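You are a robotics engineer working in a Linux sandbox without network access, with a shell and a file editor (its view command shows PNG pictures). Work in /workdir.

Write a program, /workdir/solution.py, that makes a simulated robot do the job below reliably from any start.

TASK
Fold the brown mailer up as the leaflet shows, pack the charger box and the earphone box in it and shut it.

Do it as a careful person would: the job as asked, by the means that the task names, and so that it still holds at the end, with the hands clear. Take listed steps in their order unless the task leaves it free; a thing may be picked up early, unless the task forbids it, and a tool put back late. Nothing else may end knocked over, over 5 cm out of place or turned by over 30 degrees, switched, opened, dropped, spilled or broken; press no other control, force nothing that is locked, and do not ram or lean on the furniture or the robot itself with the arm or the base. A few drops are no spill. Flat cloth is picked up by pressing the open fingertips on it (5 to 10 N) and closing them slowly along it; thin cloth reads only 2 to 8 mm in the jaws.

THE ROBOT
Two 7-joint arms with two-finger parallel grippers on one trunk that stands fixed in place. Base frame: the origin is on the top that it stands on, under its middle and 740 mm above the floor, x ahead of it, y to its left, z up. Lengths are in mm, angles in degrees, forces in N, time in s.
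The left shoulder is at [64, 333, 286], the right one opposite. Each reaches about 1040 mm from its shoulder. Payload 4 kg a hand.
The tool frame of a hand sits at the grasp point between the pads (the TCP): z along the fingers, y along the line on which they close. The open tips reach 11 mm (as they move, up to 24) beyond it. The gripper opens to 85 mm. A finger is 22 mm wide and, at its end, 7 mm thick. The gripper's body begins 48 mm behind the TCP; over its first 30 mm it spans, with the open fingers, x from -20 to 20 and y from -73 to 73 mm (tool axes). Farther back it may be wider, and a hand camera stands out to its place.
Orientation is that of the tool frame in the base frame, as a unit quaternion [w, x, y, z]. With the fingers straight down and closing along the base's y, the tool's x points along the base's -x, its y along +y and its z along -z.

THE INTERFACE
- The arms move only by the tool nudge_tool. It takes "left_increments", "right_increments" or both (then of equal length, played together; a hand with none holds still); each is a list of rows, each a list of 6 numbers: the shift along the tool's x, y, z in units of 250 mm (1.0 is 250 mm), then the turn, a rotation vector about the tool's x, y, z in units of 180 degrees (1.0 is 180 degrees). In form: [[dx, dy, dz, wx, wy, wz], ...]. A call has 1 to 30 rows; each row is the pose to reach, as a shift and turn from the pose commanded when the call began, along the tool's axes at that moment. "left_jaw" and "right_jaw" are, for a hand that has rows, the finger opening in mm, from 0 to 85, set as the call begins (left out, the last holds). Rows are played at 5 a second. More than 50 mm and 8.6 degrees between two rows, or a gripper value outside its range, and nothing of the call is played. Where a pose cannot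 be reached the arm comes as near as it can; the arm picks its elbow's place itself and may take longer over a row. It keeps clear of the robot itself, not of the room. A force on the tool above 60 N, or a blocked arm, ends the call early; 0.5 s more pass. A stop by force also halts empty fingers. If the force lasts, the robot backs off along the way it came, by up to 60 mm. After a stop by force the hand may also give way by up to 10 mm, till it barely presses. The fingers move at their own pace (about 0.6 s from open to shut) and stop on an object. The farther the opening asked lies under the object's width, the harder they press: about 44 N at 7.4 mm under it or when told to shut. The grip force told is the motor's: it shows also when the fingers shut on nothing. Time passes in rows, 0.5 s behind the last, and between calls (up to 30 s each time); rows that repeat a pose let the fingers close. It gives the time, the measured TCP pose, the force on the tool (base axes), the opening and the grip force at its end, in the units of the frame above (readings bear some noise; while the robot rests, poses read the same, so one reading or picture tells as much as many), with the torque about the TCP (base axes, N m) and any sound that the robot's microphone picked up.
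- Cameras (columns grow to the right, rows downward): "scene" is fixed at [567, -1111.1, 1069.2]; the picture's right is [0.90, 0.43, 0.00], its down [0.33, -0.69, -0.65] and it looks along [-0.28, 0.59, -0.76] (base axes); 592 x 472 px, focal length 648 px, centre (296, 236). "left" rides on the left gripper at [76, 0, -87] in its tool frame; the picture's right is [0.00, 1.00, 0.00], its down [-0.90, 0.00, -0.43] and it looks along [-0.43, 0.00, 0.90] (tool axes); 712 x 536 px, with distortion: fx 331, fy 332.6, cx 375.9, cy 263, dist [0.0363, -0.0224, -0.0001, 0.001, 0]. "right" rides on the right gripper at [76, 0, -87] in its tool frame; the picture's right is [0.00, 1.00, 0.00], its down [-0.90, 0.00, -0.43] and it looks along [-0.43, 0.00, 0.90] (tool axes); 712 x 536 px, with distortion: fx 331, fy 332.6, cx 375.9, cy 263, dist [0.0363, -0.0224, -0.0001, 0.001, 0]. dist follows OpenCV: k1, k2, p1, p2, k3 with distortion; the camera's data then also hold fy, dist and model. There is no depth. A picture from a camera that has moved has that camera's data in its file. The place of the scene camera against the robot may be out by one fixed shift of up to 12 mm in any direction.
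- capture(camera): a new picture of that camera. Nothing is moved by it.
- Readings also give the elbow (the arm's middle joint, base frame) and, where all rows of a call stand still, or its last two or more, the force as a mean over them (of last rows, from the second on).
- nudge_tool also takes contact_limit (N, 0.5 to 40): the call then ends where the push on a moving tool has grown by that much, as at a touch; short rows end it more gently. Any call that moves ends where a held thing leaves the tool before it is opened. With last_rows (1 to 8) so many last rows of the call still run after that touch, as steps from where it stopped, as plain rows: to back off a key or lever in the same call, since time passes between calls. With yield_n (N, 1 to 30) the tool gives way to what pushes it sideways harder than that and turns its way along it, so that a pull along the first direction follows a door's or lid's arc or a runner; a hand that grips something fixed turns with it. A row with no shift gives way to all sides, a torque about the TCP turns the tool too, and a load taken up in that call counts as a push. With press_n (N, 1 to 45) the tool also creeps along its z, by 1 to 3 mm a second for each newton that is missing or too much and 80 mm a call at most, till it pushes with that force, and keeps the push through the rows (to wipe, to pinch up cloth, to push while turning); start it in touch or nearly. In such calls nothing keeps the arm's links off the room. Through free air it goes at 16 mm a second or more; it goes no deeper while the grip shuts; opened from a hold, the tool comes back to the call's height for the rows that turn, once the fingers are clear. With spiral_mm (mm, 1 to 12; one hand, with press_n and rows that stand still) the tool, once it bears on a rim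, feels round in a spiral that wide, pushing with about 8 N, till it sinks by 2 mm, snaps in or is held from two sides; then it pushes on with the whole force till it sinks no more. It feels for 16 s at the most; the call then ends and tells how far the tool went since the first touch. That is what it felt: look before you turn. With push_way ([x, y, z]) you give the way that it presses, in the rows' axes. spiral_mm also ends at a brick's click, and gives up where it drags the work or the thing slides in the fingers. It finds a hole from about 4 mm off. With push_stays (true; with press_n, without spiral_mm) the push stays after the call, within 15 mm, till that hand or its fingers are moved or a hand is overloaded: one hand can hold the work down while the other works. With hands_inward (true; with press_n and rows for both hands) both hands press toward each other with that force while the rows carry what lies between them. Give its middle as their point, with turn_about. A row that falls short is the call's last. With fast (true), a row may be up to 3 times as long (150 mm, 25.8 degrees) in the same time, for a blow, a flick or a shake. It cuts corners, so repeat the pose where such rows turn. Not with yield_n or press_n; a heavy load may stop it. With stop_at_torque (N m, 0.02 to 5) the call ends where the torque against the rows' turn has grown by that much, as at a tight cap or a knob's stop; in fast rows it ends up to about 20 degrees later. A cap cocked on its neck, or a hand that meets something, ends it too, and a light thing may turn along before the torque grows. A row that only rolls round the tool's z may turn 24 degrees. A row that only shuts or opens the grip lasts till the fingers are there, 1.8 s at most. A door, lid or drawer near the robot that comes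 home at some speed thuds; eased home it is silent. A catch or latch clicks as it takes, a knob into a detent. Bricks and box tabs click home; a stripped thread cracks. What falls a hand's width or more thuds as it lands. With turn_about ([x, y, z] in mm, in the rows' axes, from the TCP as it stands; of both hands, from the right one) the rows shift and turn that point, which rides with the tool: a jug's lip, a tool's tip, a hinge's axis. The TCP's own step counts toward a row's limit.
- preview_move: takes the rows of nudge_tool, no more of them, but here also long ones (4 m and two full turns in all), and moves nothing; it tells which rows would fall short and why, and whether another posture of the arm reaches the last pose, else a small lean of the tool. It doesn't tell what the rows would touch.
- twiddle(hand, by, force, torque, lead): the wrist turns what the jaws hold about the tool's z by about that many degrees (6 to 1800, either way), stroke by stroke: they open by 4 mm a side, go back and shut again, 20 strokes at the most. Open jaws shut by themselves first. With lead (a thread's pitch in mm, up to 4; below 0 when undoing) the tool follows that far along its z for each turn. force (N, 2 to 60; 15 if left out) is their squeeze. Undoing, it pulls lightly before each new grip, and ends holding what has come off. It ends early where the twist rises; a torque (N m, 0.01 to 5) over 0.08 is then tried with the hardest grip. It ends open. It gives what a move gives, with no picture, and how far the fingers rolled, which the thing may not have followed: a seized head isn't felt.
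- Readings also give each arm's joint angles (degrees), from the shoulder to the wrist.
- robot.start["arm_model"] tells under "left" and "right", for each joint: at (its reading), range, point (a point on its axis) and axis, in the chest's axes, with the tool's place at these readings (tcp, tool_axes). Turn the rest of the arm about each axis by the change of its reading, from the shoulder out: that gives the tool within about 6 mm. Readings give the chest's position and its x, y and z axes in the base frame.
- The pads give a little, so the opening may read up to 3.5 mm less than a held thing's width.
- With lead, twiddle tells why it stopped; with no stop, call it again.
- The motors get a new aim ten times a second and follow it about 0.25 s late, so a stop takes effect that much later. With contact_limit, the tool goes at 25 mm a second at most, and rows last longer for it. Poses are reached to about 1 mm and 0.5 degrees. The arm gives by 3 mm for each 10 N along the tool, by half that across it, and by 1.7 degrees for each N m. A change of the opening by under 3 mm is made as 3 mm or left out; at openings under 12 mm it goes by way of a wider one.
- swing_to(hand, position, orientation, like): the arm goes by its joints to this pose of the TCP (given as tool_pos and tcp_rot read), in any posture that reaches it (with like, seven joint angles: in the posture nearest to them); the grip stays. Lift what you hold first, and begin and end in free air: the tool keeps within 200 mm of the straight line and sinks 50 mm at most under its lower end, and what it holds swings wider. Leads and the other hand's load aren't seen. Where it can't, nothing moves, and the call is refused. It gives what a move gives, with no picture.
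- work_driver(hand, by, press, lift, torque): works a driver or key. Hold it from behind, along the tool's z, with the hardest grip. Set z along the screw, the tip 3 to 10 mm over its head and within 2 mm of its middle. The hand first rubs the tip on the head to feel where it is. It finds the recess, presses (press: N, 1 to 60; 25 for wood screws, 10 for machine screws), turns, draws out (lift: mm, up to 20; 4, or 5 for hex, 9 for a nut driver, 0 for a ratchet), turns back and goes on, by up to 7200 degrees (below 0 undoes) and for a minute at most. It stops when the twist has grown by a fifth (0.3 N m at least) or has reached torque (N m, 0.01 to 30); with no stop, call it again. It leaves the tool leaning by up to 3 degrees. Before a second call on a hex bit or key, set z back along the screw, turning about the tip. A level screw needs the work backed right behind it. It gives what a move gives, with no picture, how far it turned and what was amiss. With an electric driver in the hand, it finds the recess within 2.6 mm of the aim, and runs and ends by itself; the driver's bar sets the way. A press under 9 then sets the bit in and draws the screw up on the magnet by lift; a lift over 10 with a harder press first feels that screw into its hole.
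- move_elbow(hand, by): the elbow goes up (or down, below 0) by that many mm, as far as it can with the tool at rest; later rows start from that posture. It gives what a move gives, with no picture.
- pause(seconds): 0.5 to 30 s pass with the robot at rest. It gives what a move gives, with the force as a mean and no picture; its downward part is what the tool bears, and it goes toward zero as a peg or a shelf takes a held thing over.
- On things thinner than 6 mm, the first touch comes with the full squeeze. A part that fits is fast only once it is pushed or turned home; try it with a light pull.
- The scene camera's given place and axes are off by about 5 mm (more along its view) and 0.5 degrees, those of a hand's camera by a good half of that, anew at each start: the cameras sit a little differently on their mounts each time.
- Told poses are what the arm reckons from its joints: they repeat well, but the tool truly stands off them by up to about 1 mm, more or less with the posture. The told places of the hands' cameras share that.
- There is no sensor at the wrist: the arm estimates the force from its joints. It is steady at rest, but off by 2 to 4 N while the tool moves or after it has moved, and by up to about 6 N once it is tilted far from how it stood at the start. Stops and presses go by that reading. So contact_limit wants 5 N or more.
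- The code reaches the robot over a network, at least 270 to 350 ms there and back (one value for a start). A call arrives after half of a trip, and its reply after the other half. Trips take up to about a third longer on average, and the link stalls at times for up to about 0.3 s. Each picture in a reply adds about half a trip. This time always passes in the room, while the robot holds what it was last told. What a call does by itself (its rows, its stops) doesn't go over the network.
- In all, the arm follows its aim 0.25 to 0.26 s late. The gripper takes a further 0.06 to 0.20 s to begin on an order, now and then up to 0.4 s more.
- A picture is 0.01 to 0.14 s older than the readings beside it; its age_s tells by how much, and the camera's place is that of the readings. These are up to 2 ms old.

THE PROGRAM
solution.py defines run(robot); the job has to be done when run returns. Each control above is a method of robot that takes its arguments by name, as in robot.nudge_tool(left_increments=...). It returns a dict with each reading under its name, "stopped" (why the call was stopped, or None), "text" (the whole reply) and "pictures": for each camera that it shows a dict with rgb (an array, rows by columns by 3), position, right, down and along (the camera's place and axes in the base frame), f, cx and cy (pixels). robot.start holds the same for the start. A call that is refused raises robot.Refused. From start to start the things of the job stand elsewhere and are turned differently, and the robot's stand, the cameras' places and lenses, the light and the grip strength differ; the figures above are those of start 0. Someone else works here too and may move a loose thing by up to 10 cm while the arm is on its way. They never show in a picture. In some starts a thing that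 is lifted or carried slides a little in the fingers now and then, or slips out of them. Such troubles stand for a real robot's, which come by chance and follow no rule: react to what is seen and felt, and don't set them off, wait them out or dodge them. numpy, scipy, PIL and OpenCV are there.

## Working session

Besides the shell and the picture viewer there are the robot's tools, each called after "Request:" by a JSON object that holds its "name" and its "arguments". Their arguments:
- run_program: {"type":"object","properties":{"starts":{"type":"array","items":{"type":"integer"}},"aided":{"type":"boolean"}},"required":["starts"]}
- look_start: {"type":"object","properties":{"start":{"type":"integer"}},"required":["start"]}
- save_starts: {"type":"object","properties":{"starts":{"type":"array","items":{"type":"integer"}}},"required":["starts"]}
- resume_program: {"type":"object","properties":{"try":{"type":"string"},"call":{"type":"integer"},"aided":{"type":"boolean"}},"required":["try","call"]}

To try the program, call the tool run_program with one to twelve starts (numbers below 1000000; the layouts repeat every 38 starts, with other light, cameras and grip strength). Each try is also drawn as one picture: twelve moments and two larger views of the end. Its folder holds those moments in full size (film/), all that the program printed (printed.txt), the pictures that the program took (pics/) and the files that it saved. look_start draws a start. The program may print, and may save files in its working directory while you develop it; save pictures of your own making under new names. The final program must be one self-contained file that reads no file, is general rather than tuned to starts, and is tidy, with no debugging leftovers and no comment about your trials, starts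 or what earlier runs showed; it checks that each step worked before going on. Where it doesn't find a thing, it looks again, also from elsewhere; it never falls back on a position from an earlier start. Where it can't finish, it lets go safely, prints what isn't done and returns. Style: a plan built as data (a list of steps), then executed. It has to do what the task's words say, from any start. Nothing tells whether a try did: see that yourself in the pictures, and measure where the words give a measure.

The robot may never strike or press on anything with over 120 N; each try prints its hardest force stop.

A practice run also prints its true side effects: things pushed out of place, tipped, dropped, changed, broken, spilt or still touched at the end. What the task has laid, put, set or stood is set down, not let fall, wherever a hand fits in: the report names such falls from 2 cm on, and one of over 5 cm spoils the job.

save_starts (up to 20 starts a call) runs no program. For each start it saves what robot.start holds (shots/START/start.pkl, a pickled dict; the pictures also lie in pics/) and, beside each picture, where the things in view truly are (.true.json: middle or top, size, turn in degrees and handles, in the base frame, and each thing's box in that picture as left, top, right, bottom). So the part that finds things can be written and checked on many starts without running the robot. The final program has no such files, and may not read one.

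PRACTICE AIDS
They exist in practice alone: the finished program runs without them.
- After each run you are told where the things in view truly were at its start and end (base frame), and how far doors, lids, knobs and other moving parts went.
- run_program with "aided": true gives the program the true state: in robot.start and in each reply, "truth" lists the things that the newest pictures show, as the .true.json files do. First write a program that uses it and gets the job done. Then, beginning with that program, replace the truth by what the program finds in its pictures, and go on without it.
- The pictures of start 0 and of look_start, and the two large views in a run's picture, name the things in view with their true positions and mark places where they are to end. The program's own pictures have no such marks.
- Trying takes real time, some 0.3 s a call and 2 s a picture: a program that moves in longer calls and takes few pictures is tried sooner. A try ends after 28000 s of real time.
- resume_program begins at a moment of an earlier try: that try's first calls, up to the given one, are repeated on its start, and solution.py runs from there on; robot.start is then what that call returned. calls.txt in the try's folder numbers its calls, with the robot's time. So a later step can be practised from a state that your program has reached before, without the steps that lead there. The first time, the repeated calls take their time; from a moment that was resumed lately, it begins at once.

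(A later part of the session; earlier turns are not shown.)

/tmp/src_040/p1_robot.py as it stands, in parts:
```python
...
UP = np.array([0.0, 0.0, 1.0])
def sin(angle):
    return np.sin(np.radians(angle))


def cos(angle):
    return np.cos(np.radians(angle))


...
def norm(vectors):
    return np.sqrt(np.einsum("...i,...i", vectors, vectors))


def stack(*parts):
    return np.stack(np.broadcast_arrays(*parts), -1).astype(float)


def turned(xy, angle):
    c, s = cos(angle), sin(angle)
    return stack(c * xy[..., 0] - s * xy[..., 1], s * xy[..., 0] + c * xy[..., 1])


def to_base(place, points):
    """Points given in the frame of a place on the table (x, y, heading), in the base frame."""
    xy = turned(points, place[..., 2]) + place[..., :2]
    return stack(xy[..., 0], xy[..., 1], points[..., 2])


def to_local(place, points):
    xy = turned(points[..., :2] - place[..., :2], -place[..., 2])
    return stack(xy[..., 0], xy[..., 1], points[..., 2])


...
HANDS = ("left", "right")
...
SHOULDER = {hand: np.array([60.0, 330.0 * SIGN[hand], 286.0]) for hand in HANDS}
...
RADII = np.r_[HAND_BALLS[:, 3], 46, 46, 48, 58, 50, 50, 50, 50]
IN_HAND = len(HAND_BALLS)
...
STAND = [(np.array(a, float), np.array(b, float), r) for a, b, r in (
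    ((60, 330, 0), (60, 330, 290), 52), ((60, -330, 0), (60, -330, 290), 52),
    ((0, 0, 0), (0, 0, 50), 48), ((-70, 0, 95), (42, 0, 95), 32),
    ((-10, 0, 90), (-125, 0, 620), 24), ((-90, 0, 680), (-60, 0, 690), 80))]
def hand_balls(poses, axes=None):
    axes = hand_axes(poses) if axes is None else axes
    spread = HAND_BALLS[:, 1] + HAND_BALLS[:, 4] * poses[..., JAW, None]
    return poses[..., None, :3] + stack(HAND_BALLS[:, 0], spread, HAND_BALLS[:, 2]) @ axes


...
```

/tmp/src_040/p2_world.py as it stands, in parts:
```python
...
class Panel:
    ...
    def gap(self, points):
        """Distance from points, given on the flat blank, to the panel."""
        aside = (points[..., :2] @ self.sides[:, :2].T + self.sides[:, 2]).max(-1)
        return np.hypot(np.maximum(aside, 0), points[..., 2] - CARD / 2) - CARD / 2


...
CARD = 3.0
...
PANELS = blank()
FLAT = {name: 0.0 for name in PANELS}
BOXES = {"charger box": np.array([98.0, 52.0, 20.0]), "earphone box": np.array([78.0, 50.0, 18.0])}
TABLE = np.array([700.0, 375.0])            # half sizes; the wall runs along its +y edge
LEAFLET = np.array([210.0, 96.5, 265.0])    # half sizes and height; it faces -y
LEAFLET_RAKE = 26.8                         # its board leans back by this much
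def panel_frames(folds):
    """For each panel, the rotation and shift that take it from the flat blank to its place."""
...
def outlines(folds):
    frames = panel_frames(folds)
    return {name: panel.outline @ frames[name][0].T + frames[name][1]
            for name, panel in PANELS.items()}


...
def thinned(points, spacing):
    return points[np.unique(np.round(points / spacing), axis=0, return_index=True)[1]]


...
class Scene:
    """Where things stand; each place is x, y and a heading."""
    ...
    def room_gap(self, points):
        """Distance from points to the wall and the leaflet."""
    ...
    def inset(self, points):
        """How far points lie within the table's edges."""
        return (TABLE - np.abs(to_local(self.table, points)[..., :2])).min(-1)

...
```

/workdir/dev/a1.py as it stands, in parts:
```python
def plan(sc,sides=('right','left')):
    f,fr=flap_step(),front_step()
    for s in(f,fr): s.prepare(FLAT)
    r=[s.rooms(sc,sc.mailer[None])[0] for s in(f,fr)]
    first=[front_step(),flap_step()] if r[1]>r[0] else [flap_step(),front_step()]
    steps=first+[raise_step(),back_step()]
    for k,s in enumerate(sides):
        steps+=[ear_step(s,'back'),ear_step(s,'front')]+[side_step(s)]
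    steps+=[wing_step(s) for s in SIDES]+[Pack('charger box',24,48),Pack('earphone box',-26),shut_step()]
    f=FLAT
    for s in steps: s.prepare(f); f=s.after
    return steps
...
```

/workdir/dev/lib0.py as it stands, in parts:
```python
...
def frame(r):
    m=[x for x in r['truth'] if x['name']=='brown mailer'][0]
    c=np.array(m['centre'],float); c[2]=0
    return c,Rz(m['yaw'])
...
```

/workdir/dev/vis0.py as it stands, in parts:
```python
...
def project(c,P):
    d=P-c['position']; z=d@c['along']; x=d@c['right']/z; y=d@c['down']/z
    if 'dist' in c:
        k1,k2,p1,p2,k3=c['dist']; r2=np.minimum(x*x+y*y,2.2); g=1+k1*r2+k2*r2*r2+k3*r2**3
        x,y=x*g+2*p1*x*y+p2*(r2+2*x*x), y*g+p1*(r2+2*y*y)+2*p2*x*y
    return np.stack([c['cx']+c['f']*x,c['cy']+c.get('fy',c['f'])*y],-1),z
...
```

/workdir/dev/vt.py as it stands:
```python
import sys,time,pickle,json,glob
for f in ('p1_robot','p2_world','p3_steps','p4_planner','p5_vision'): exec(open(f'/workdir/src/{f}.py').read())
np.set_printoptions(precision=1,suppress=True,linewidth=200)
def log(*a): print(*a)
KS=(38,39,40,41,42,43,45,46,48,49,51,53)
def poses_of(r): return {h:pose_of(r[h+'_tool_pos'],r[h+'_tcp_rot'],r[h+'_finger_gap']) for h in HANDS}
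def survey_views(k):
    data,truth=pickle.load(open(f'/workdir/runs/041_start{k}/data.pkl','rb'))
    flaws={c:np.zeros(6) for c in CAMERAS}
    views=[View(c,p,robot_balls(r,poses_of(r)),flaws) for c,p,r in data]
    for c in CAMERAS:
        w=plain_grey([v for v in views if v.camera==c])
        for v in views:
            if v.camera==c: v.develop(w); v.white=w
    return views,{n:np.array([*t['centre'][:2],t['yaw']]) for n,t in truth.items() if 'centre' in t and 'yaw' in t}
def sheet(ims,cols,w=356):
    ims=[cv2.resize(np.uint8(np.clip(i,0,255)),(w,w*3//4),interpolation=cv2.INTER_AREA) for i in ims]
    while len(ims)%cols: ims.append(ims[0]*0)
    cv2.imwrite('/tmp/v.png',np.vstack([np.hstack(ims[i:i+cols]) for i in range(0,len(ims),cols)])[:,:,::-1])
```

View /tmp/v.png

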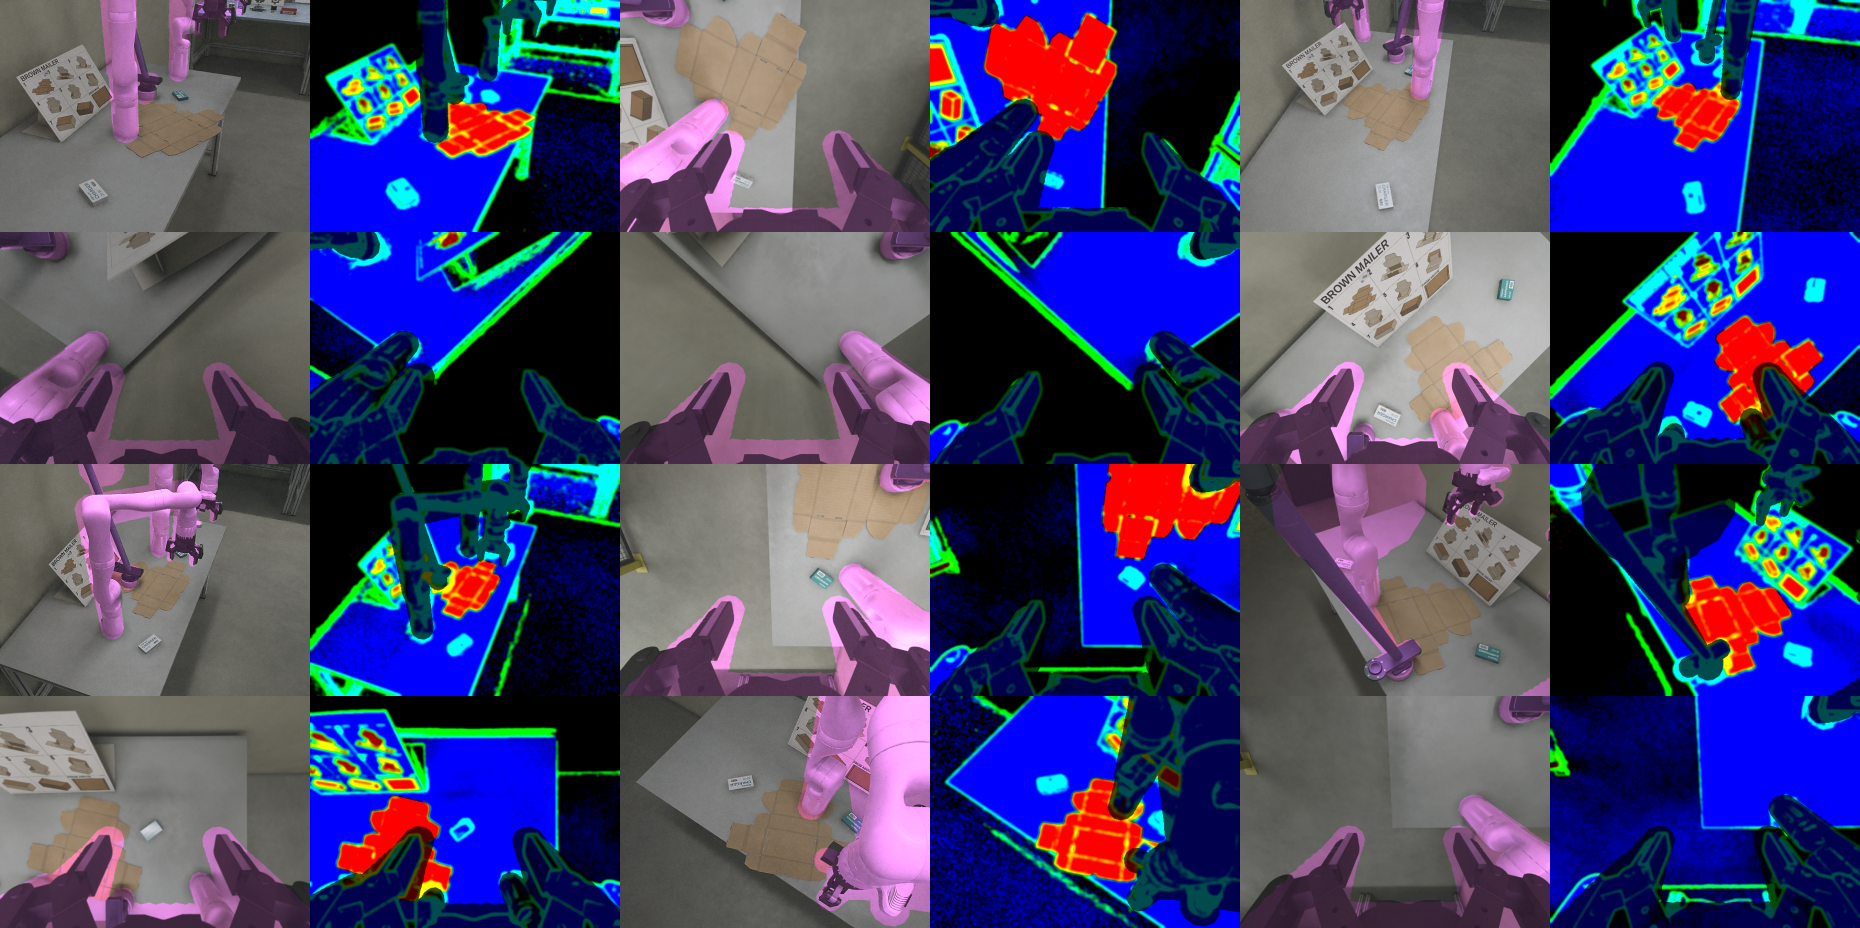

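```bash
cd /workdir && cat > src/p5_vision.py <<'E'


# ---------------------------------------------------------------- seeing

CAMERAS = ("scene", *HANDS)
FLAW_SPREAD = {"scene": np.array([8, 8, 10, 0.5, 0.5, 0.5]),       # how far cameras may sit off
               **dict.fromkeys(HANDS, np.array([2.5, 2.5, 3.5, 0.3, 0.3, 0.3]))}
ROUND = np.arange(0.0, 360.0, 30.0)
FINGER_LINKS = [(k, k + 1) for k in (0, 1, 2, 3, 5, 6, 7, 8)] + [(3, 8), (4, 9)]


def blurred(image, sigma):
    return cv2.GaussianBlur(image, (0, 0), sigma)


def ramp(values, low, high):
    return np.clip(2 * (values - low) / (high - low) - 1, -1, 1)


def looked_up(image, pixels, how=cv2.INTER_LINEAR):
    """The image's values at those pixels, and zero outside it."""
    count = pixels.size // 2
    spots = np.resize(np.float32(pixels.clip(-9, 9999)), (count // 1000 + 1, 1000, 2))
    values = cv2.remap(image, spots, None, how).reshape(-1, *image.shape[2:])
    return values[:count].reshape(pixels.shape[:-1] + image.shape[2:])


def robot_balls(reading, poses):
    """Balls, (x, y, z, radius) each, that fill the outline of the whole robot."""
    rods = [(np.r_[a, r], np.r_[b, r]) for a, b, r in STAND]
    for hand in HANDS:
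        balls = np.c_[hand_balls(poses[hand]), RADII[:IN_HAND]]
        elbow = np.r_[reading[hand + "_elbow"], 58]
        rods += [(balls[a], balls[b]) for a, b in FINGER_LINKS] + [(ball, ball) for ball in balls]
        rods += [(balls[-1], elbow), (elbow, np.r_[SHOULDER[hand], 58])]
    return np.concatenate([np.linspace(a, b, int(3 * norm(b - a) / a[3]) + 1) for a, b in rods])


class View:
    """A picture, with its camera's place and how far each pixel sees past the robot."""

    def __init__(self, camera, picture, balls, flaws):
        self.camera, self.flaws = camera, flaws
        self.position = np.array(picture["position"], float)
        self.axes = np.array([picture[axis] for axis in ("right", "down", "along")], float)
        self.focal = np.array([picture["f"], picture.get("fy", picture["f"])])
        self.centre = np.array([picture["cx"], picture["cy"]])
        self.dist = picture.get("dist", np.zeros(5))
        self.rgb = np.asarray(picture["rgb"], np.float32) + 2
        self.free = np.full(self.rgb.shape[:2], 9999, np.float32)
        for ball in balls[np.argsort(-norm(balls[:, :3] - self.position))]:
            offset = ball[:3] - self.position
            if norm(offset) > 1.25 * ball[3] and offset @ self.axes[2] > 0.3 * norm(offset):
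                across = np.linalg.svd(offset[None])[2][1:]
                self.cover(self.free, ball[:3] + ball[3] * stack(cos(ROUND), sin(ROUND)) @ across,
                           norm(offset) - ball[3])

    def cover(self, image, points, value):
        pixels = np.int32(self.project(points)[0].clip(-3000, 3000))
        return cv2.fillConvexPoly(image, cv2.convexHull(pixels), float(value))

    def hide(self, points):
        """Count what lies behind these points as unseen."""
        depth = (points - self.position) @ self.axes[2]
        if (depth > 20).any():
            behind = self.cover(np.full_like(self.free, 9999), points[depth > 20], 0)
            self.free = np.minimum(self.free, behind + norm(points - self.position).min())

    def project(self, points):
        """The pixels at which points show, and their distances."""
        flaw = self.flaws[self.camera]
        axes = self.axes.T @ cv2.Rodrigues(np.radians(flaw[3:]))[0]
        p = (points - self.position) @ axes - flaw[:3]
        x, y = np.moveaxis(p[..., :2] / np.maximum(p[..., 2:], 1.0), -1, 0)
        k1, k2, p1, p2, k3 = self.dist
        r = np.minimum(x * x + y * y, 2.3)
        gain = 1 + r * (k1 + r * (k2 + r * k3)) + 2 * (p1 * y + p2 * x).clip(-0.01, 0.01)
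        return self.centre + self.focal * stack(x * gain + p2 * r, y * gain + p1 * r), norm(p)

    def shows(self, points):
        pixels, distance = self.project(points)
        return pixels, looked_up(self.free, pixels, cv2.INTER_NEAREST) > distance

    def develop(self, grey):
        """Work out what each pixel looks like, given the camera's colour for plain grey."""
        rgb = self.rgb / grey
        red, green, blue = np.moveaxis(np.log(blurred(rgb, 1.5)), -1, 0)
        slope = np.hypot(*np.gradient(np.log(blurred(rgb.mean(-1), 1.0) + 15)))
        brown = ramp(red - green, 0.04, 0.11)
        teal = ramp(green - red, 0.1, 0.3)
        printed = ramp(blurred(np.float32(slope > 0.02), 3.0), 0.1, 0.6)
        self.looks = {
            "brown": brown, "teal": teal, "printed": printed,
            "white print": np.minimum(printed, -np.maximum(brown, teal)),
            "grey": np.where(brown > 0, 0, ramp((red + green) / 2 - blue, 0.07, 0.02))}
        self.tones = {"card": blurred(rgb[..., 0] - rgb[..., 2], 1.0) / 45,
                      "colour": 2 * np.log(blurred(rgb, 0.8) + 15)}


def plain_grey(views):
    """A camera's colour for the table: the least yellow of what lies round the robot."""
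    ground = stack(*np.meshgrid(np.arange(-200, 500, 6), np.arange(-500, 500, 6)), 0)
    colours = []
    for view in views:
        pixels, shown = view.shows(ground)
        colours.append(looked_up(blurred(view.rgb, 2.5), pixels[shown]))
    colours = np.log(np.concatenate(colours).clip(1))
    colours = colours[colours[:, 1] > np.percentile(colours[:, 1], 40)]
    tints = colours - colours[:, 1:2]
    yellow = tints[:, 0] / 2 - tints[:, 2]
    return np.float32(np.exp(np.median(tints[yellow <= np.percentile(yellow, 35)], 0)))


def evidence(views, look, points):
    """How much points have that look in the views that show them, from -1 to 1."""
    total, count = 0.0, 0.3
    for view in views:
        pixels, shown = view.shows(points)
        total, count = total + shown * looked_up(view.looks[look], pixels), count + shown
    return np.float32(total / count)


def search(views, look, inside, outside, centre, reach, turns, step):
    """Places round a centre, and how well a thing with that look inside alone fits each."""
    points = np.r_[inside, outside]
    weights = np.r_[[1.0] * len(inside), [-0.6] * len(outside)] / len(inside)
    half, margin = int(reach / step), int(norm(points[:, :2]).max() / step) + 1
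    count = 2 * half + 1
    line = step * np.arange(-half - margin, half + margin + 1)
    x, y = np.meshgrid(centre[0] + line, centre[1] + line, indexing="ij")
    layers = {z: evidence(views, look, stack(x, y, z)) for z in set(points[:, 2])}
    scores = np.zeros((len(turns), count, count), np.float32)
    for score, turn in zip(scores, turns):
        cells = np.round(turned(points, turn) / step).astype(int) + margin
        for (i, j), z, weight in zip(cells, points[:, 2], np.float32(weights)):
            score += weight * layers[z][i:i + count, j:j + count]
    kept = np.s_[margin:-margin, margin:-margin]
    best = scores.argmax(0)
    return stack(x[kept], y[kept], np.asarray(turns)[best]).reshape(-1, 3), scores.max(0).ravel()


def along_sides(corners, spacing):
    """Points along a polygon's sides, and each side's direction."""
    points, ways = [], []
    for a, b in zip(corners, np.roll(corners, -1, 0)):
        count = int(norm(b - a) // spacing) + 1
        points += [a + (b - a) * (k + 0.5) / count for k in range(count)]
        ways += [(b - a) / norm(b - a)] * count
    return np.array(points), np.array(ways)


def rectangle(half, z):
    return np.array([(x * half[0], y * half[1], z) for x, y in ((1, 1), (-1, 1), (-1, -1), (1, -1))])


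def lattice(half, counts, z):
    x, y = np.meshgrid(*(np.linspace(-h, h, n) for h, n in zip(half, counts)))
    return stack(x.ravel(), y.ravel(), z)


class Face:
    """The edges of a flat, stiff thing.  Its state is its place, its rise and two tilts."""
    tone = "colour"

    def __init__(self, corners, spacing):
        self.points, self.ways = along_sides(corners, spacing)

    def edges(self, state):
        turn = Rotation.from_euler("ZYX", state[[2, 4, 5]], degrees=True).as_matrix()
        return self.points @ turn.T + state[[0, 1, 3]], self.ways @ turn.T

    def open_to(self, state, eye):
        return np.ones(len(self.points), bool)


def behind_card(points, eye, folds):
    """Which points the card hides from an eye; all is given in the mailer's frame."""
    hidden = np.zeros(np.broadcast(points, eye).shape[:-1], bool)
    for name, (matrix, shift) in list(panel_frames(folds).items())[1:]:
        p, e = ((q - shift) @ matrix - CARD / 2 * UP for q in (points, eye))
        crosses = p[..., 2] * e[..., 2] < 0
        share = p[..., 2] / np.where(crosses, p[..., 2] - e[..., 2], 1)
        sides = PANELS[name].sides
        through = (p + share[..., None] * (e - p))[..., :2]
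        hidden |= crosses & ((through @ sides[:, :2].T + sides[:, 2]).max(-1) < 1.5)
    return hidden


class Card:
    """The edges of both faces of the mailer.  Its state is its place and its folds."""
    tone = "card"

    def __init__(self):
        rows = []
        for index, (name, panel) in enumerate(PANELS.items()):
            for point, way in zip(*along_sides(panel.outline, 9)):
                out = np.cross(way, UP)
                out *= np.sign(out @ (point - panel.outline.mean(0)))
                across = [k for k, (other, next_to) in enumerate(PANELS.items())
                          if other != name and next_to.gap(point + 0.6 * out) < 0.1 - CARD / 2]
                joined = [max(k, index) for k in across if name == PANELS[NAMES[k]].parent
                          or panel.parent == NAMES[k]]
                if joined or not across:
                    rows += [(index, max(joined, default=0), face, *point, *way, *out)
                             for face in (1, -1)]
        rows = np.array(rows)
        self.panel, self.crease, self.face = rows[:, :3].astype(int).T
        self.points, self.ways, self.outs = np.split(rows[:, 3:], 3, 1)

    def frames(self, state):
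        frames = list(panel_frames(dict(zip(NAMES, state[3:]))).values())[1:]
        return (np.array(part)[self.panel] for part in zip(*frames))

    def local(self, state):
        matrices, shifts = self.frames(state)
        mitre = np.tan(np.radians(state[3:].clip(-100, 100) / 2))[self.crease, None]
        points = self.points + CARD / 2 * self.face[:, None] * (UP - mitre * self.outs)
        return (np.einsum("nij,nj->ni", matrices, points) + shifts,
                np.einsum("nij,nj->ni", matrices, self.ways), matrices[:, :, 2] * self.face[:, None])

    def edges(self, state):
        points, ways, _ = self.local(state)
        return to_base(state[:3], points), to_base(state[:3] * [0, 0, 1], ways)

    def open_to(self, state, eye):
        points, _, normals = self.local(state)
        eye = to_local(state[:3], eye)
        facing = ((eye - points) * normals).sum(-1) > 0
        facing &= (self.crease == 0) | (np.abs(state[3:][self.crease]) > 25)
        facing[facing] = ~behind_card(points[facing], eye, dict(zip(NAMES, state[3:])))
        return facing


NAMES = list(PANELS)
MAILER = Card()
PROFILE = np.linspace(-1, 1, 25)


def matches(view, shape, state, reach):
    """Where a view shows the shape's edges, within that reach of where they are expected.

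    Gives the edge points looked for, the pixels found, their normals, the pixels a mm and
    how clear each is.
    """
    points, ways = shape.edges(state)
    pixels, distance = view.project(points)
    along = view.project(points + ways)[0] - pixels
    scale = view.focal[0] / distance
    normals = turned(along, 90) / np.maximum(norm(along), 1e-6)[:, None]
    width = np.clip(reach * scale, 3, 48)[:, None]
    ends = pixels[:, None] + (width * [-1.1, 0, 1.1])[..., None] * normals[:, None]
    clear = (looked_up(view.free, ends, cv2.INTER_NEAREST) > distance[:, None]).all(-1)
    rows = np.flatnonzero(clear & (norm(along) > 0.3 * scale) & shape.open_to(state, view.position))
    pixels, normals, along, width = pixels[rows], normals[rows], along[rows], width[rows]
    line = pixels[:, None] + (width * PROFILE)[..., None] * normals[:, None]
    half = np.maximum(width / 12, 1.2)[..., None] * normals[:, None]
    rise = np.mean([looked_up(view.tones[shape.tone], line + by * along[:, None] + half)
                    - looked_up(view.tones[shape.tone], line + by * along[:, None] - half)
                    for by in (-3, -1, 1, 3)], 0)
    rise = norm(rise.reshape(len(rows), len(PROFILE), -1)) if len(rows) else width * PROFILE
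    peaks = (rise[:, 1:-1] >= rise[:, :-2]) & (rise[:, 1:-1] >= rise[:, 2:])
    worth = peaks * rise[:, 1:-1] * np.exp(-PROFILE[1:-1] ** 2)
    top, each = worth.argmax(-1) + 1, np.arange(len(rows))
    before, peak, after = (rise[each, top + k] for k in (-1, 0, 1))
    fine = np.clip((after - before) / np.maximum(4 * peak - 2 * (before + after), 1e-6), -1, 1)
    found = line[each, top] + fine[:, None] * width / 12 * normals
    return rows, found, normals, scale[rows], (ramp(worth.max(-1), 0.05, 0.16) + 1) / 2


@dataclass
class Fit:
    state: np.ndarray
    doubt: np.ndarray       # the standard error of each figure of the state
    sought: np.ndarray      # for each edge point, in how many views it was looked for
    met: np.ndarray         # and in how many it was found

    def share(self, rows=Ellipsis):
        return self.met[rows].sum() / (self.sought[rows].sum() + 2)

    def score(self):
        return (self.met - 0.45 * self.sought).sum()


def align(views, shape, guess, spread, reaches, cameras=()):
    """Fit a shape's state to the edges in the views; those cameras' flaws are fitted too."""
    free, flaws = np.flatnonzero(spread), views[0].flaws
    scales = np.concatenate([spread[free], *(FLAW_SPREAD[camera] for camera in cameras)])
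    figures = np.concatenate([0 * free, *(flaws[camera] for camera in cameras)]) / scales

    def state_of(figures):
        change, state = figures * scales, guess.astype(float)
        state[free] += change[:len(free)]
        flaws.update(zip(cameras, change[len(free):].reshape(-1, 6)))
        return state

    def misses(figures):
        points = shape.edges(state_of(figures))[0]
        return np.concatenate([((view.project(points[rows])[0] - found) * normals).sum(-1)
                               for view, (rows, found, normals, _, _) in zip(views, seen)])

    for reach in reaches:
        seen = [matches(view, shape, state_of(figures), reach) for view in views]
        rows, _, _, scale, clarity = (np.concatenate(part) for part in zip(*seen))
        noise = np.hypot(0.4, max(0.6, reach / 5) * scale)
        miss = misses(figures) / noise
        slopes = np.array([(misses(figures + 0.01 * unit) / noise - miss) / 0.01
                           for unit in np.eye(len(figures))])
        change = np.zeros(len(figures))
        for _ in range(6):
            agree = clarity / (1 + ((miss + change @ slopes) / 2) ** 2) ** 2
            weighted = slopes * agree / 6
            stiffness = weighted @ slopes.T + np.eye(len(figures))
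            change = -np.linalg.solve(stiffness, weighted @ miss + figures)
        figures = figures + change
    doubt = np.zeros(len(guess))
    doubt[free] = (np.sqrt(np.diag(np.linalg.inv(stiffness))) * scales)[:len(free)]
    count = len(shape.points)
    return Fit(state_of(figures), doubt, np.bincount(rows, minlength=count),
               np.bincount(rows, agree, count))


def lying(place):
    return np.r_[place, 0, 0, 0]


def board(half, heights):
    """Points on the leaflet's board."""
    points = np.array([(x, 0, z) for z in heights for x in np.multiply(half, LEAFLET[0])], float)
    points[:, 1] = points[:, 2] * np.tan(np.radians(LEAFLET_RAKE)) - LEAFLET[1]
    return points


def find_table(views):
    inside, outside = (along_sides(rectangle(TABLE + by, 0), 45)[0] for by in (-22, 22))
    places, scores = search(views, "grey", np.r_[inside, lattice(TABLE - 90, (16, 8), 0)], outside,
                            (0, 0), 640, np.arange(-90, 90, 2.0), 12)
    bases = np.array([SHOULDER[hand] for hand in HANDS])
    scores[(np.abs(to_local(places[:, None], bases)[..., :2]) > TABLE + 30).any((1, 2))] = -9
    fit = align(views, Face(rectangle(TABLE, 0), 25), lying(places[scores.argmax()]),
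                np.array([15, 15, 1.5, 0, 0, 0]), (25, 14, 8))
    return fit.state[:3] if fit.share() > 0.25 and fit.doubt[:2].max() < 12 else None


def find_leaflet(views, table):
    """The table, turned so that the leaflet stands toward its +y edge, and the leaflet."""
    inside = board(np.linspace(-0.9, 0.9, 12), range(25, 250, 37))
    outside = np.r_[board((-1.14, 1.14), range(25, 250, 37)), board(np.linspace(-1, 1, 9), (-30, 295))]
    shape = Face(board((-1, 1), (0, LEAFLET[2]))[[0, 1, 3, 2]], 12)
    found = []
    for side in (table, table + [0, 0, 180]):
        middle = to_base(side, np.array([0, 230.0, 0]))
        places, scores = search(views, "printed", inside, outside, middle, 560,
                                side[2] + np.arange(-32, 33, 4.0), 10)
        scores[(np.abs(to_local(side, places)[:, :2] - [0, 230]) > [560, 90]).any(-1)] = -9
        fit = align(views, shape, lying(places[scores.argmax()]), np.array([20, 20, 4, 0, 0, 0]),
                    (24, 14, 8, 5))
        found.append((scores.max() + fit.share(), side, fit.state[:3]))
    merit, side, place = max(found, key=lambda choice: choice[0])
    log('   leaflet', [round(float(f[0]), 2) for f in found])
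    return (side, place) if merit > 0.6 else None


def card_patches(folds):
    """Points all over the panels, at few heights."""
    points = np.concatenate([outline.mean(0) + share * (along_sides(outline, 30)[0] - outline.mean(0))
                             for outline in outlines(folds).values() for share in (0.4, 0.88)])
    return thinned(np.c_[points[:, :2], 2 + 12 * np.round(points[:, 2] / 12)], 14)


def find_card(views, folds, centre, reach, turns):
    """The place at which the mailer, so folded, covers the most that is brown."""
    places, scores = search(views, "brown", card_patches(folds), np.zeros((0, 3)), centre, reach,
                            turns, 6)
    return places[scores.argmax()] if scores.max() > 0.25 else None


def find_box(views, name, centre, reach, allowed, rise=0.0):
    """The place of a box that lies flat at that height, or None."""
    half, top = BOXES[name][:2] / 2, BOXES[name][2] + rise
    look = "teal" if name == "earphone box" else "white print"
    places, scores = search(views, look, lattice(half - 7, (7, 4), top),
                            along_sides(rectangle(half + 24, top), 30)[0], centre, reach,
                            np.arange(0, 180, 10.0), 4)
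    scores[~allowed(places)] = -9
    shape, fits = Face(rectangle(half, top), 6), []
    for _ in range(3):
        place, score = places[scores.argmax()], scores.max()
        scores[norm(places[:, :2] - place[:2]) < 45] = -9
        for turn in (0, -25, 25) * bool(score > 0):
            fit = align(views, shape, lying(place + [0, 0, turn]), np.array([12, 12, 15, 0, 0, 0]),
                        (16, 12, 8, 5, 3))
            fits.append((fit.share() + 0.5 * score, fit))
    merit, fit = max(fits, key=lambda choice: choice[0], default=(0, None))
    log('   box', np.round([100*f[0] for f in fits]), fit and round(fit.share(), 2))
    return fit.state[:3] if merit > 0.7 else None
E
cat >> dev/vt.py <<'E'
def draw(v,shape,state,im=None,col=(0,255,255)):
    im=np.ascontiguousarray(np.uint8(np.clip(v.rgb*1.3,0,255))) if im is None else im
    P=shape.edges(state)[0]; px,ok=v.shows(P); ok&=shape.open_to(state,v.position)
    for p in px[ok]: cv2.circle(im,tuple(np.int32(np.round(p*8))),8,col,-1,cv2.LINE_AA,3)
    return im
def perr(a,b,mod=360): return None if a is None or b is None else np.r_[a[:2]-b[:2],(a[2]-b[2]+mod/2)%mod-mod/2]
E
cat > /tmp/c3.py <<'E'
exec(open('/workdir/dev/vt.py').read())
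ims=[]
for k in map(int,sys.argv[1:]) if len(sys.argv)>1 else KS:
    views,truth=survey_views(k); t=time.time(); T=[]
    table=find_table(views); T.append(time.time()-t)
    r=find_leaflet(views,table); T.append(time.time()-t)
    table,leaf=r or (table,None)
    if leaf is not None:
        for v in views: v.hide(to_base(leaf,board(np.linspace(-1.04,1.04,9),np.linspace(0,275,6))))
    m=find_card(views,FLAT,(250,0),620,np.arange(0,360,5.)); T.append(time.time()-t)
    fit=align(views,MAILER,np.r_[m,np.zeros(17)],np.r_[10,10,4,np.zeros(17)],(14,9,6,4,3,3),CAMERAS); T.append(time.time()-t)
    sc=Scene(table,leaf,fit.state[:3])
    ok=lambda P:(sc.inset(P*[1,1,0])>10)&(sc.room_gap(P*[1,1,0])>20)
    B={n:find_box(views,n,(200,0),800,ok) for n in BOXES}; T.append(time.time()-t)
    print(k,'table',table,'leaf',leaf,perr(leaf,truth.get('mailer leaflet')),'\n    mailer',perr(m,truth['brown mailer']),perr(fit.state[:3],truth['brown mailer']),fit.doubt[:3],round(fit.share(),2),[perr(B[n],truth.get(n),180) for n in BOXES],np.array(T))
    for i in (3,4,8):
        v=views[i]; im=draw(v,Face(rectangle(TABLE,0),10),lying(table),None,(255,255,0))
        if leaf is not None: v.free[:]=9999; draw(v,Face(board((-1, 1), (0, LEAFLET[2]))[[0, 1, 3, 2]], 6),lying(leaf),im,(255,0,0))
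        ims.append(im)
sheet(ims,6,310)
E
python3 /tmp/c3.py
```

```text
   leaflet [0.59, 1.06]
   box [129.  83. 129.  74.  79.  66.  57.  52.  52.] 0.73
   box [105. 105.  72.  17.  17.  17.  15.  15.  15.] 0.67
38 table [  15.6 -290.7   89.3] leaf [-226.7 -292.3   89.2] None 
    mailer [ 2. -3. -2.] [ 0.4 -0.3  0.3] [0.3 0.5 0.1] 0.6 [array([1.3, 2.9, 0.3]), array([ 0.8, -0.6, -0.5])] [0.4 0.9 1.5 1.9 3.3]
   leaflet [0.05, 0.76]
   box [153.  92. 153.  71.  72.  74.  59.  59.  67.] 0.9
   box [106.  94. 104.  16.  54.  16.  31.  40.  49.] 0.55
39 table [  -0.7 -160.5   89.8] leaf [-221.6 -286.3   99.1] None 
    mailer [-7.  5. -3.] [ 0.1 -0.5 -0. ] [0.4 0.5 0.1] 0.63 [array([ 0.6,  0.4, -0.5]), array([ 1.2, -3.5,  2.1])] [0.3 0.8 1.3 1.7 3. ]
   leaflet [0.44, 0.71]
   box [151.  86. 151.  64.  64.  65.  57.  58.  62.] 0.92
   box [115. 115.  76.  16.  16.  16.  16.  16.  16.] 0.75
40 table [335.7 264.2 225.4] leaf [415.   44.9 205.7] [ 9.  -1.1 -1.3] 
    mailer [ 5. -1.  1.] [ 0.9 -0.1  0.4] [0.3 0.4 0.1] 0.6 [array([ 0.5, -0.6,  0.1]), array([ 1.9, -0.3,  0.4])] [0.3 0.8 1.4 1.8 3.1]
   leaflet [0.2, 1.21]
   box [143.  89. 143.  57.  56.  51.  71.  46.  71.] 0.81
   box [118. 118.  74.  16.  16.  16.  15.  15.  15.] 0.73
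41 table [ 7.4 22.9 89.9] leaf [-235.6  -32.4   88.8] None 
    mailer [ 2. -1.  1.] [ 0.6 -0.9 -0.3] [0.5 0.6 0.1] 0.6 [array([-0.7, -0.9,  0.3]), array([ 1.3, -1.5,  0.6])] [0.3 0.8 1.3 1.7 2.9]
   leaflet [0.73, 0.71]
   box [145.  85. 145.  76.  86.  65.  65.  72.  82.] 0.85
   box [16. 16. 16. 48. 25. 51. 45. 70. 64.] 0.56
42 table [  6.6 244.7 -90.1] leaf [162.3 781.  -87. ] None 
    mailer [-5. 11.  1.] [ 2.5 -0.7 -0.4] [0.3 0.5 0.1] 0.6 [array([ 1.7,  1.3, -0.5]), None] [0.3 0.8 1.3 1.7 3. ]
   leaflet [0.39, 0.82]
   box [147. 109. 102.  90.  71.  76.  82.  64.  82.] 0.88
   box [109.  99. 102.  52.  55.  47.  78.  18.  17.] 0.58
43 table [-43.  -25.8  89.7] leaf [-220.1   -5.3   86.8] None 
    mailer [ 0.  4. -2.] [ 0.1  1.2 -0.3] [0.5 0.6 0.1] 0.6 [array([-1.2,  1.4, -0.6]), array([ 2.6, -0.9, -0.4])] [0.3 0.8 1.3 1.7 2.9]
   leaflet [0.64, 0.51]
   box [135.  80. 135.  85.  64.  71.  88.  58.  64.] 0.82
   box [124. 125.  80.  17.  17.  17.  15.  15.  24.] 0.75
45 table [ 364.8 -233.4  -44.6] leaf [ 575.2 -133.   -50.9] [-9.8 19.  -2.9] 
    mailer [-4. -2. -1.] [ 0.9 -0.5 -0.7] [0.3 0.6 0.1] 0.63 [array([ 2.6, -0.9, -0.1]), array([-0.4, -1.3, -0.4])] [0.3 0.9 1.4 1.8 3.1]
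   leaflet [0.44, 0.95]
   box [127.  79. 127.  71.  79.  85.  61.  76.  61.] 0.74
   box [88. 83. 76. 17. 17. 17. 16. 16. 16.] 0.5
46 table [  2.2 221.4  90.1] leaf [-221.6  182.7   88.4] None 
    mailer [-4. -5. -2.] [ 1.8 -0.2 -0.4] [0.3 0.6 0.1] 0.62 [array([ 1.3,  0.7, -0.3]), array([ 14.7, -22.4,   2.3])] [0.3 0.8 1.3 1.7 2.9]
   leaflet [0.85, 0.28]
   box [152.  87. 152.  67.  64.  55.  52.  53.  51.] 0.91
   box [113. 114.  78.  16.  16.  16.  15.  15.  15.] 0.66
48 table [ 365.  -230.4  -45.2] leaf [ 572.7 -141.1  -41.4] [ 7.7  5.9 -0.4] 
    mailer [1. 2. 0.] [-0.2  1.5  0.3] [0.2 0.4 0.1] 0.6 [array([ 0.1, -0.1, -0.4]), array([-1. ,  1.2, -0.5])] [0.3 0.9 1.4 1.8 3. ]
   leaflet [0.22, 0.57]
   box [148. 148.  88.  49.  57.  59.  58.  51.  61.] 0.87
   box [114. 112.  82.  16.  16.  16.  65.  50.  61.] 0.63
49 table [   6.3 -278.1  -89.9] leaf None None 
    mailer [-13.   1.   1.] [-0.8 -0.6 -0.5] [0.3 0.4 0.1] 0.56 [array([-1.3, -0.5, -0.3]), array([ 7.3, -2.3, -1.3])] [0.3 0.8 1.2 1.6 2.9]
   leaflet [0.77, 0.24]
   box [144.  81.  95.  58.  50.  51.  68.  56.  67.] 0.95
   box [94. 94. 92. 53. 63. 62. 15. 15. 15.] 0.67
51 table [298.3 178.8 -89.5] leaf [554.8 232.1 -87.8] [ 7.8 -1.9  1.2] 
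    mailer [-1. -2. -1.] [ 2.  -0.1  0.3] [0.3 0.3 0.1] 0.59 [array([ 2. ,  0.2, -0.1]), array([ 1.1, -0.1,  0. ])] [0.3 0.8 1.3 1.7 3. ]
   leaflet [0.78, 0.36]
   box [145. 145.  92.  54.  62.  54.  77.  77.  49.] 0.88
   box [112.  92. 109.  16.  16.  16.  34.  15.  43.] 0.64
53 table [ 364.2 -237.   -44.8] leaf [498.8 -16.6 -45.9] [5.8 6.4 1.1] 
    mailer [ 1. -3.  0.] [ 0.   0.6 -0.1] [0.4 0.4 0.1] 0.6 [array([ 2. ,  0.7, -0.7]), array([-1.6,  0.7, -1. ])] [0.3 0.8 1.4 1.8 3. ]<string>:148: RuntimeWarning: invalid value encountered in divide
```

View /tmp/v.png

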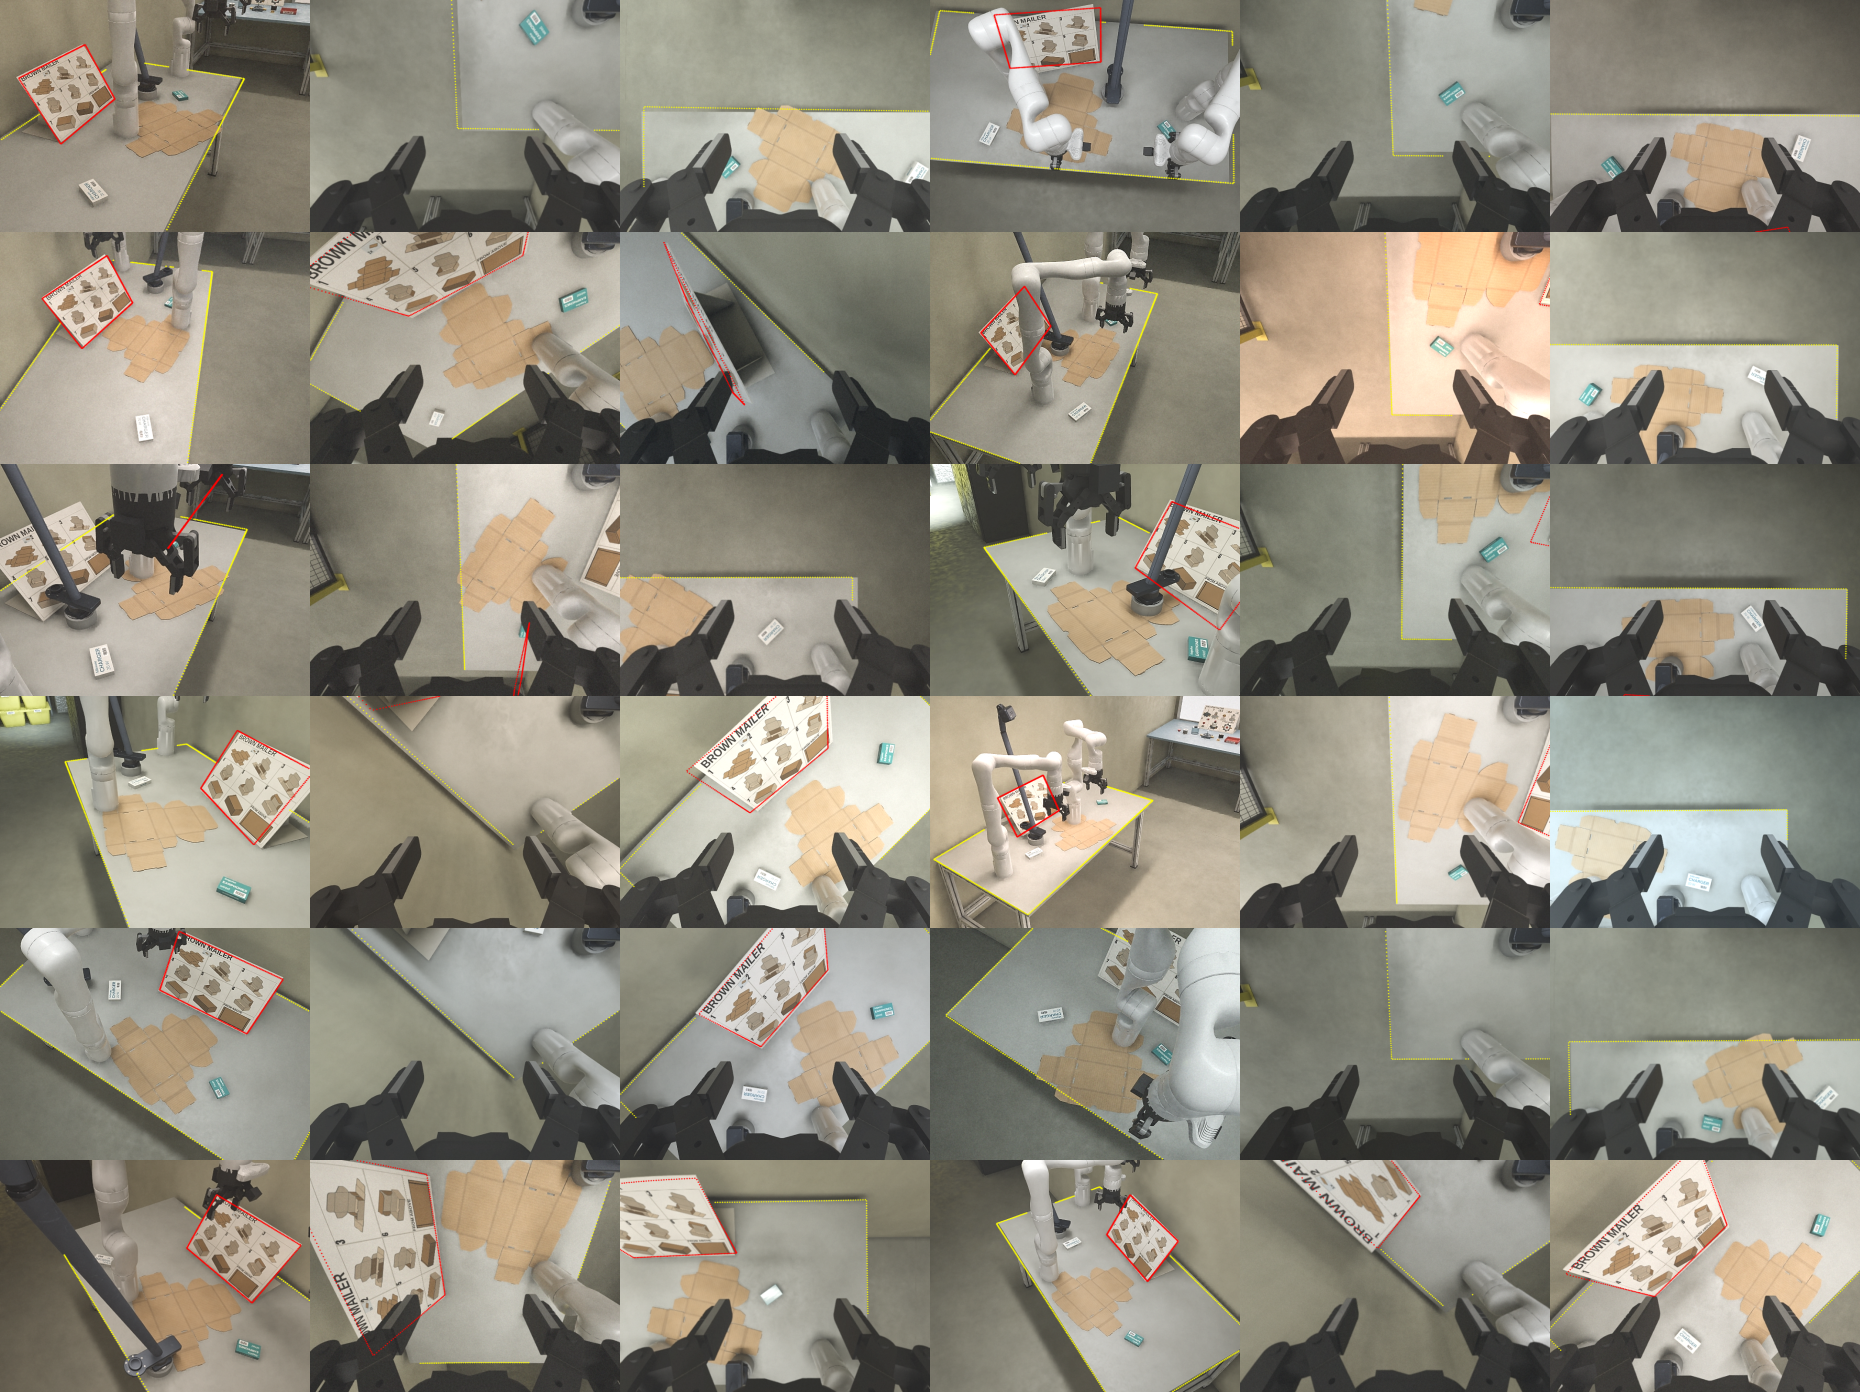

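```bash
cd /workdir && cat > /tmp/c4.py <<'E'
exec(open('/workdir/dev/vt.py').read())
ims=[]
for k,idx in ((40,(3,7)),(45,(3,8)),(48,(3,8)),(51,(7,4)),(53,(8,5))):
    views,truth=survey_views(k)
    m=truth['brown mailer']
    fit=align(views,MAILER,np.r_[m,np.zeros(17)],np.r_[1,1,1,np.zeros(17)],(9,6,4,3,3),CAMERAS)
    L=truth['mailer leaflet']
    s,t=np.meshgrid(np.arange(-250,250,1.),np.arange(335,-40,-1.))
    P=to_base(L,stack(s,-LEAFLET[1]+t*sin(LEAFLET_RAKE),t*cos(LEAFLET_RAKE)))
    for i in idx:
        im=np.uint8(np.clip(looked_up(views[i].rgb,views[i].project(P)[0])*1.3,0,255)); cv2.rectangle(im,(40,335-297),(460,335),(255,0,0),1); ims.append(im)
sheet(ims,4,460)
E
python3 /tmp/c4.py
```

```text
<string>:148: RuntimeWarning: invalid value encountered in divide
```

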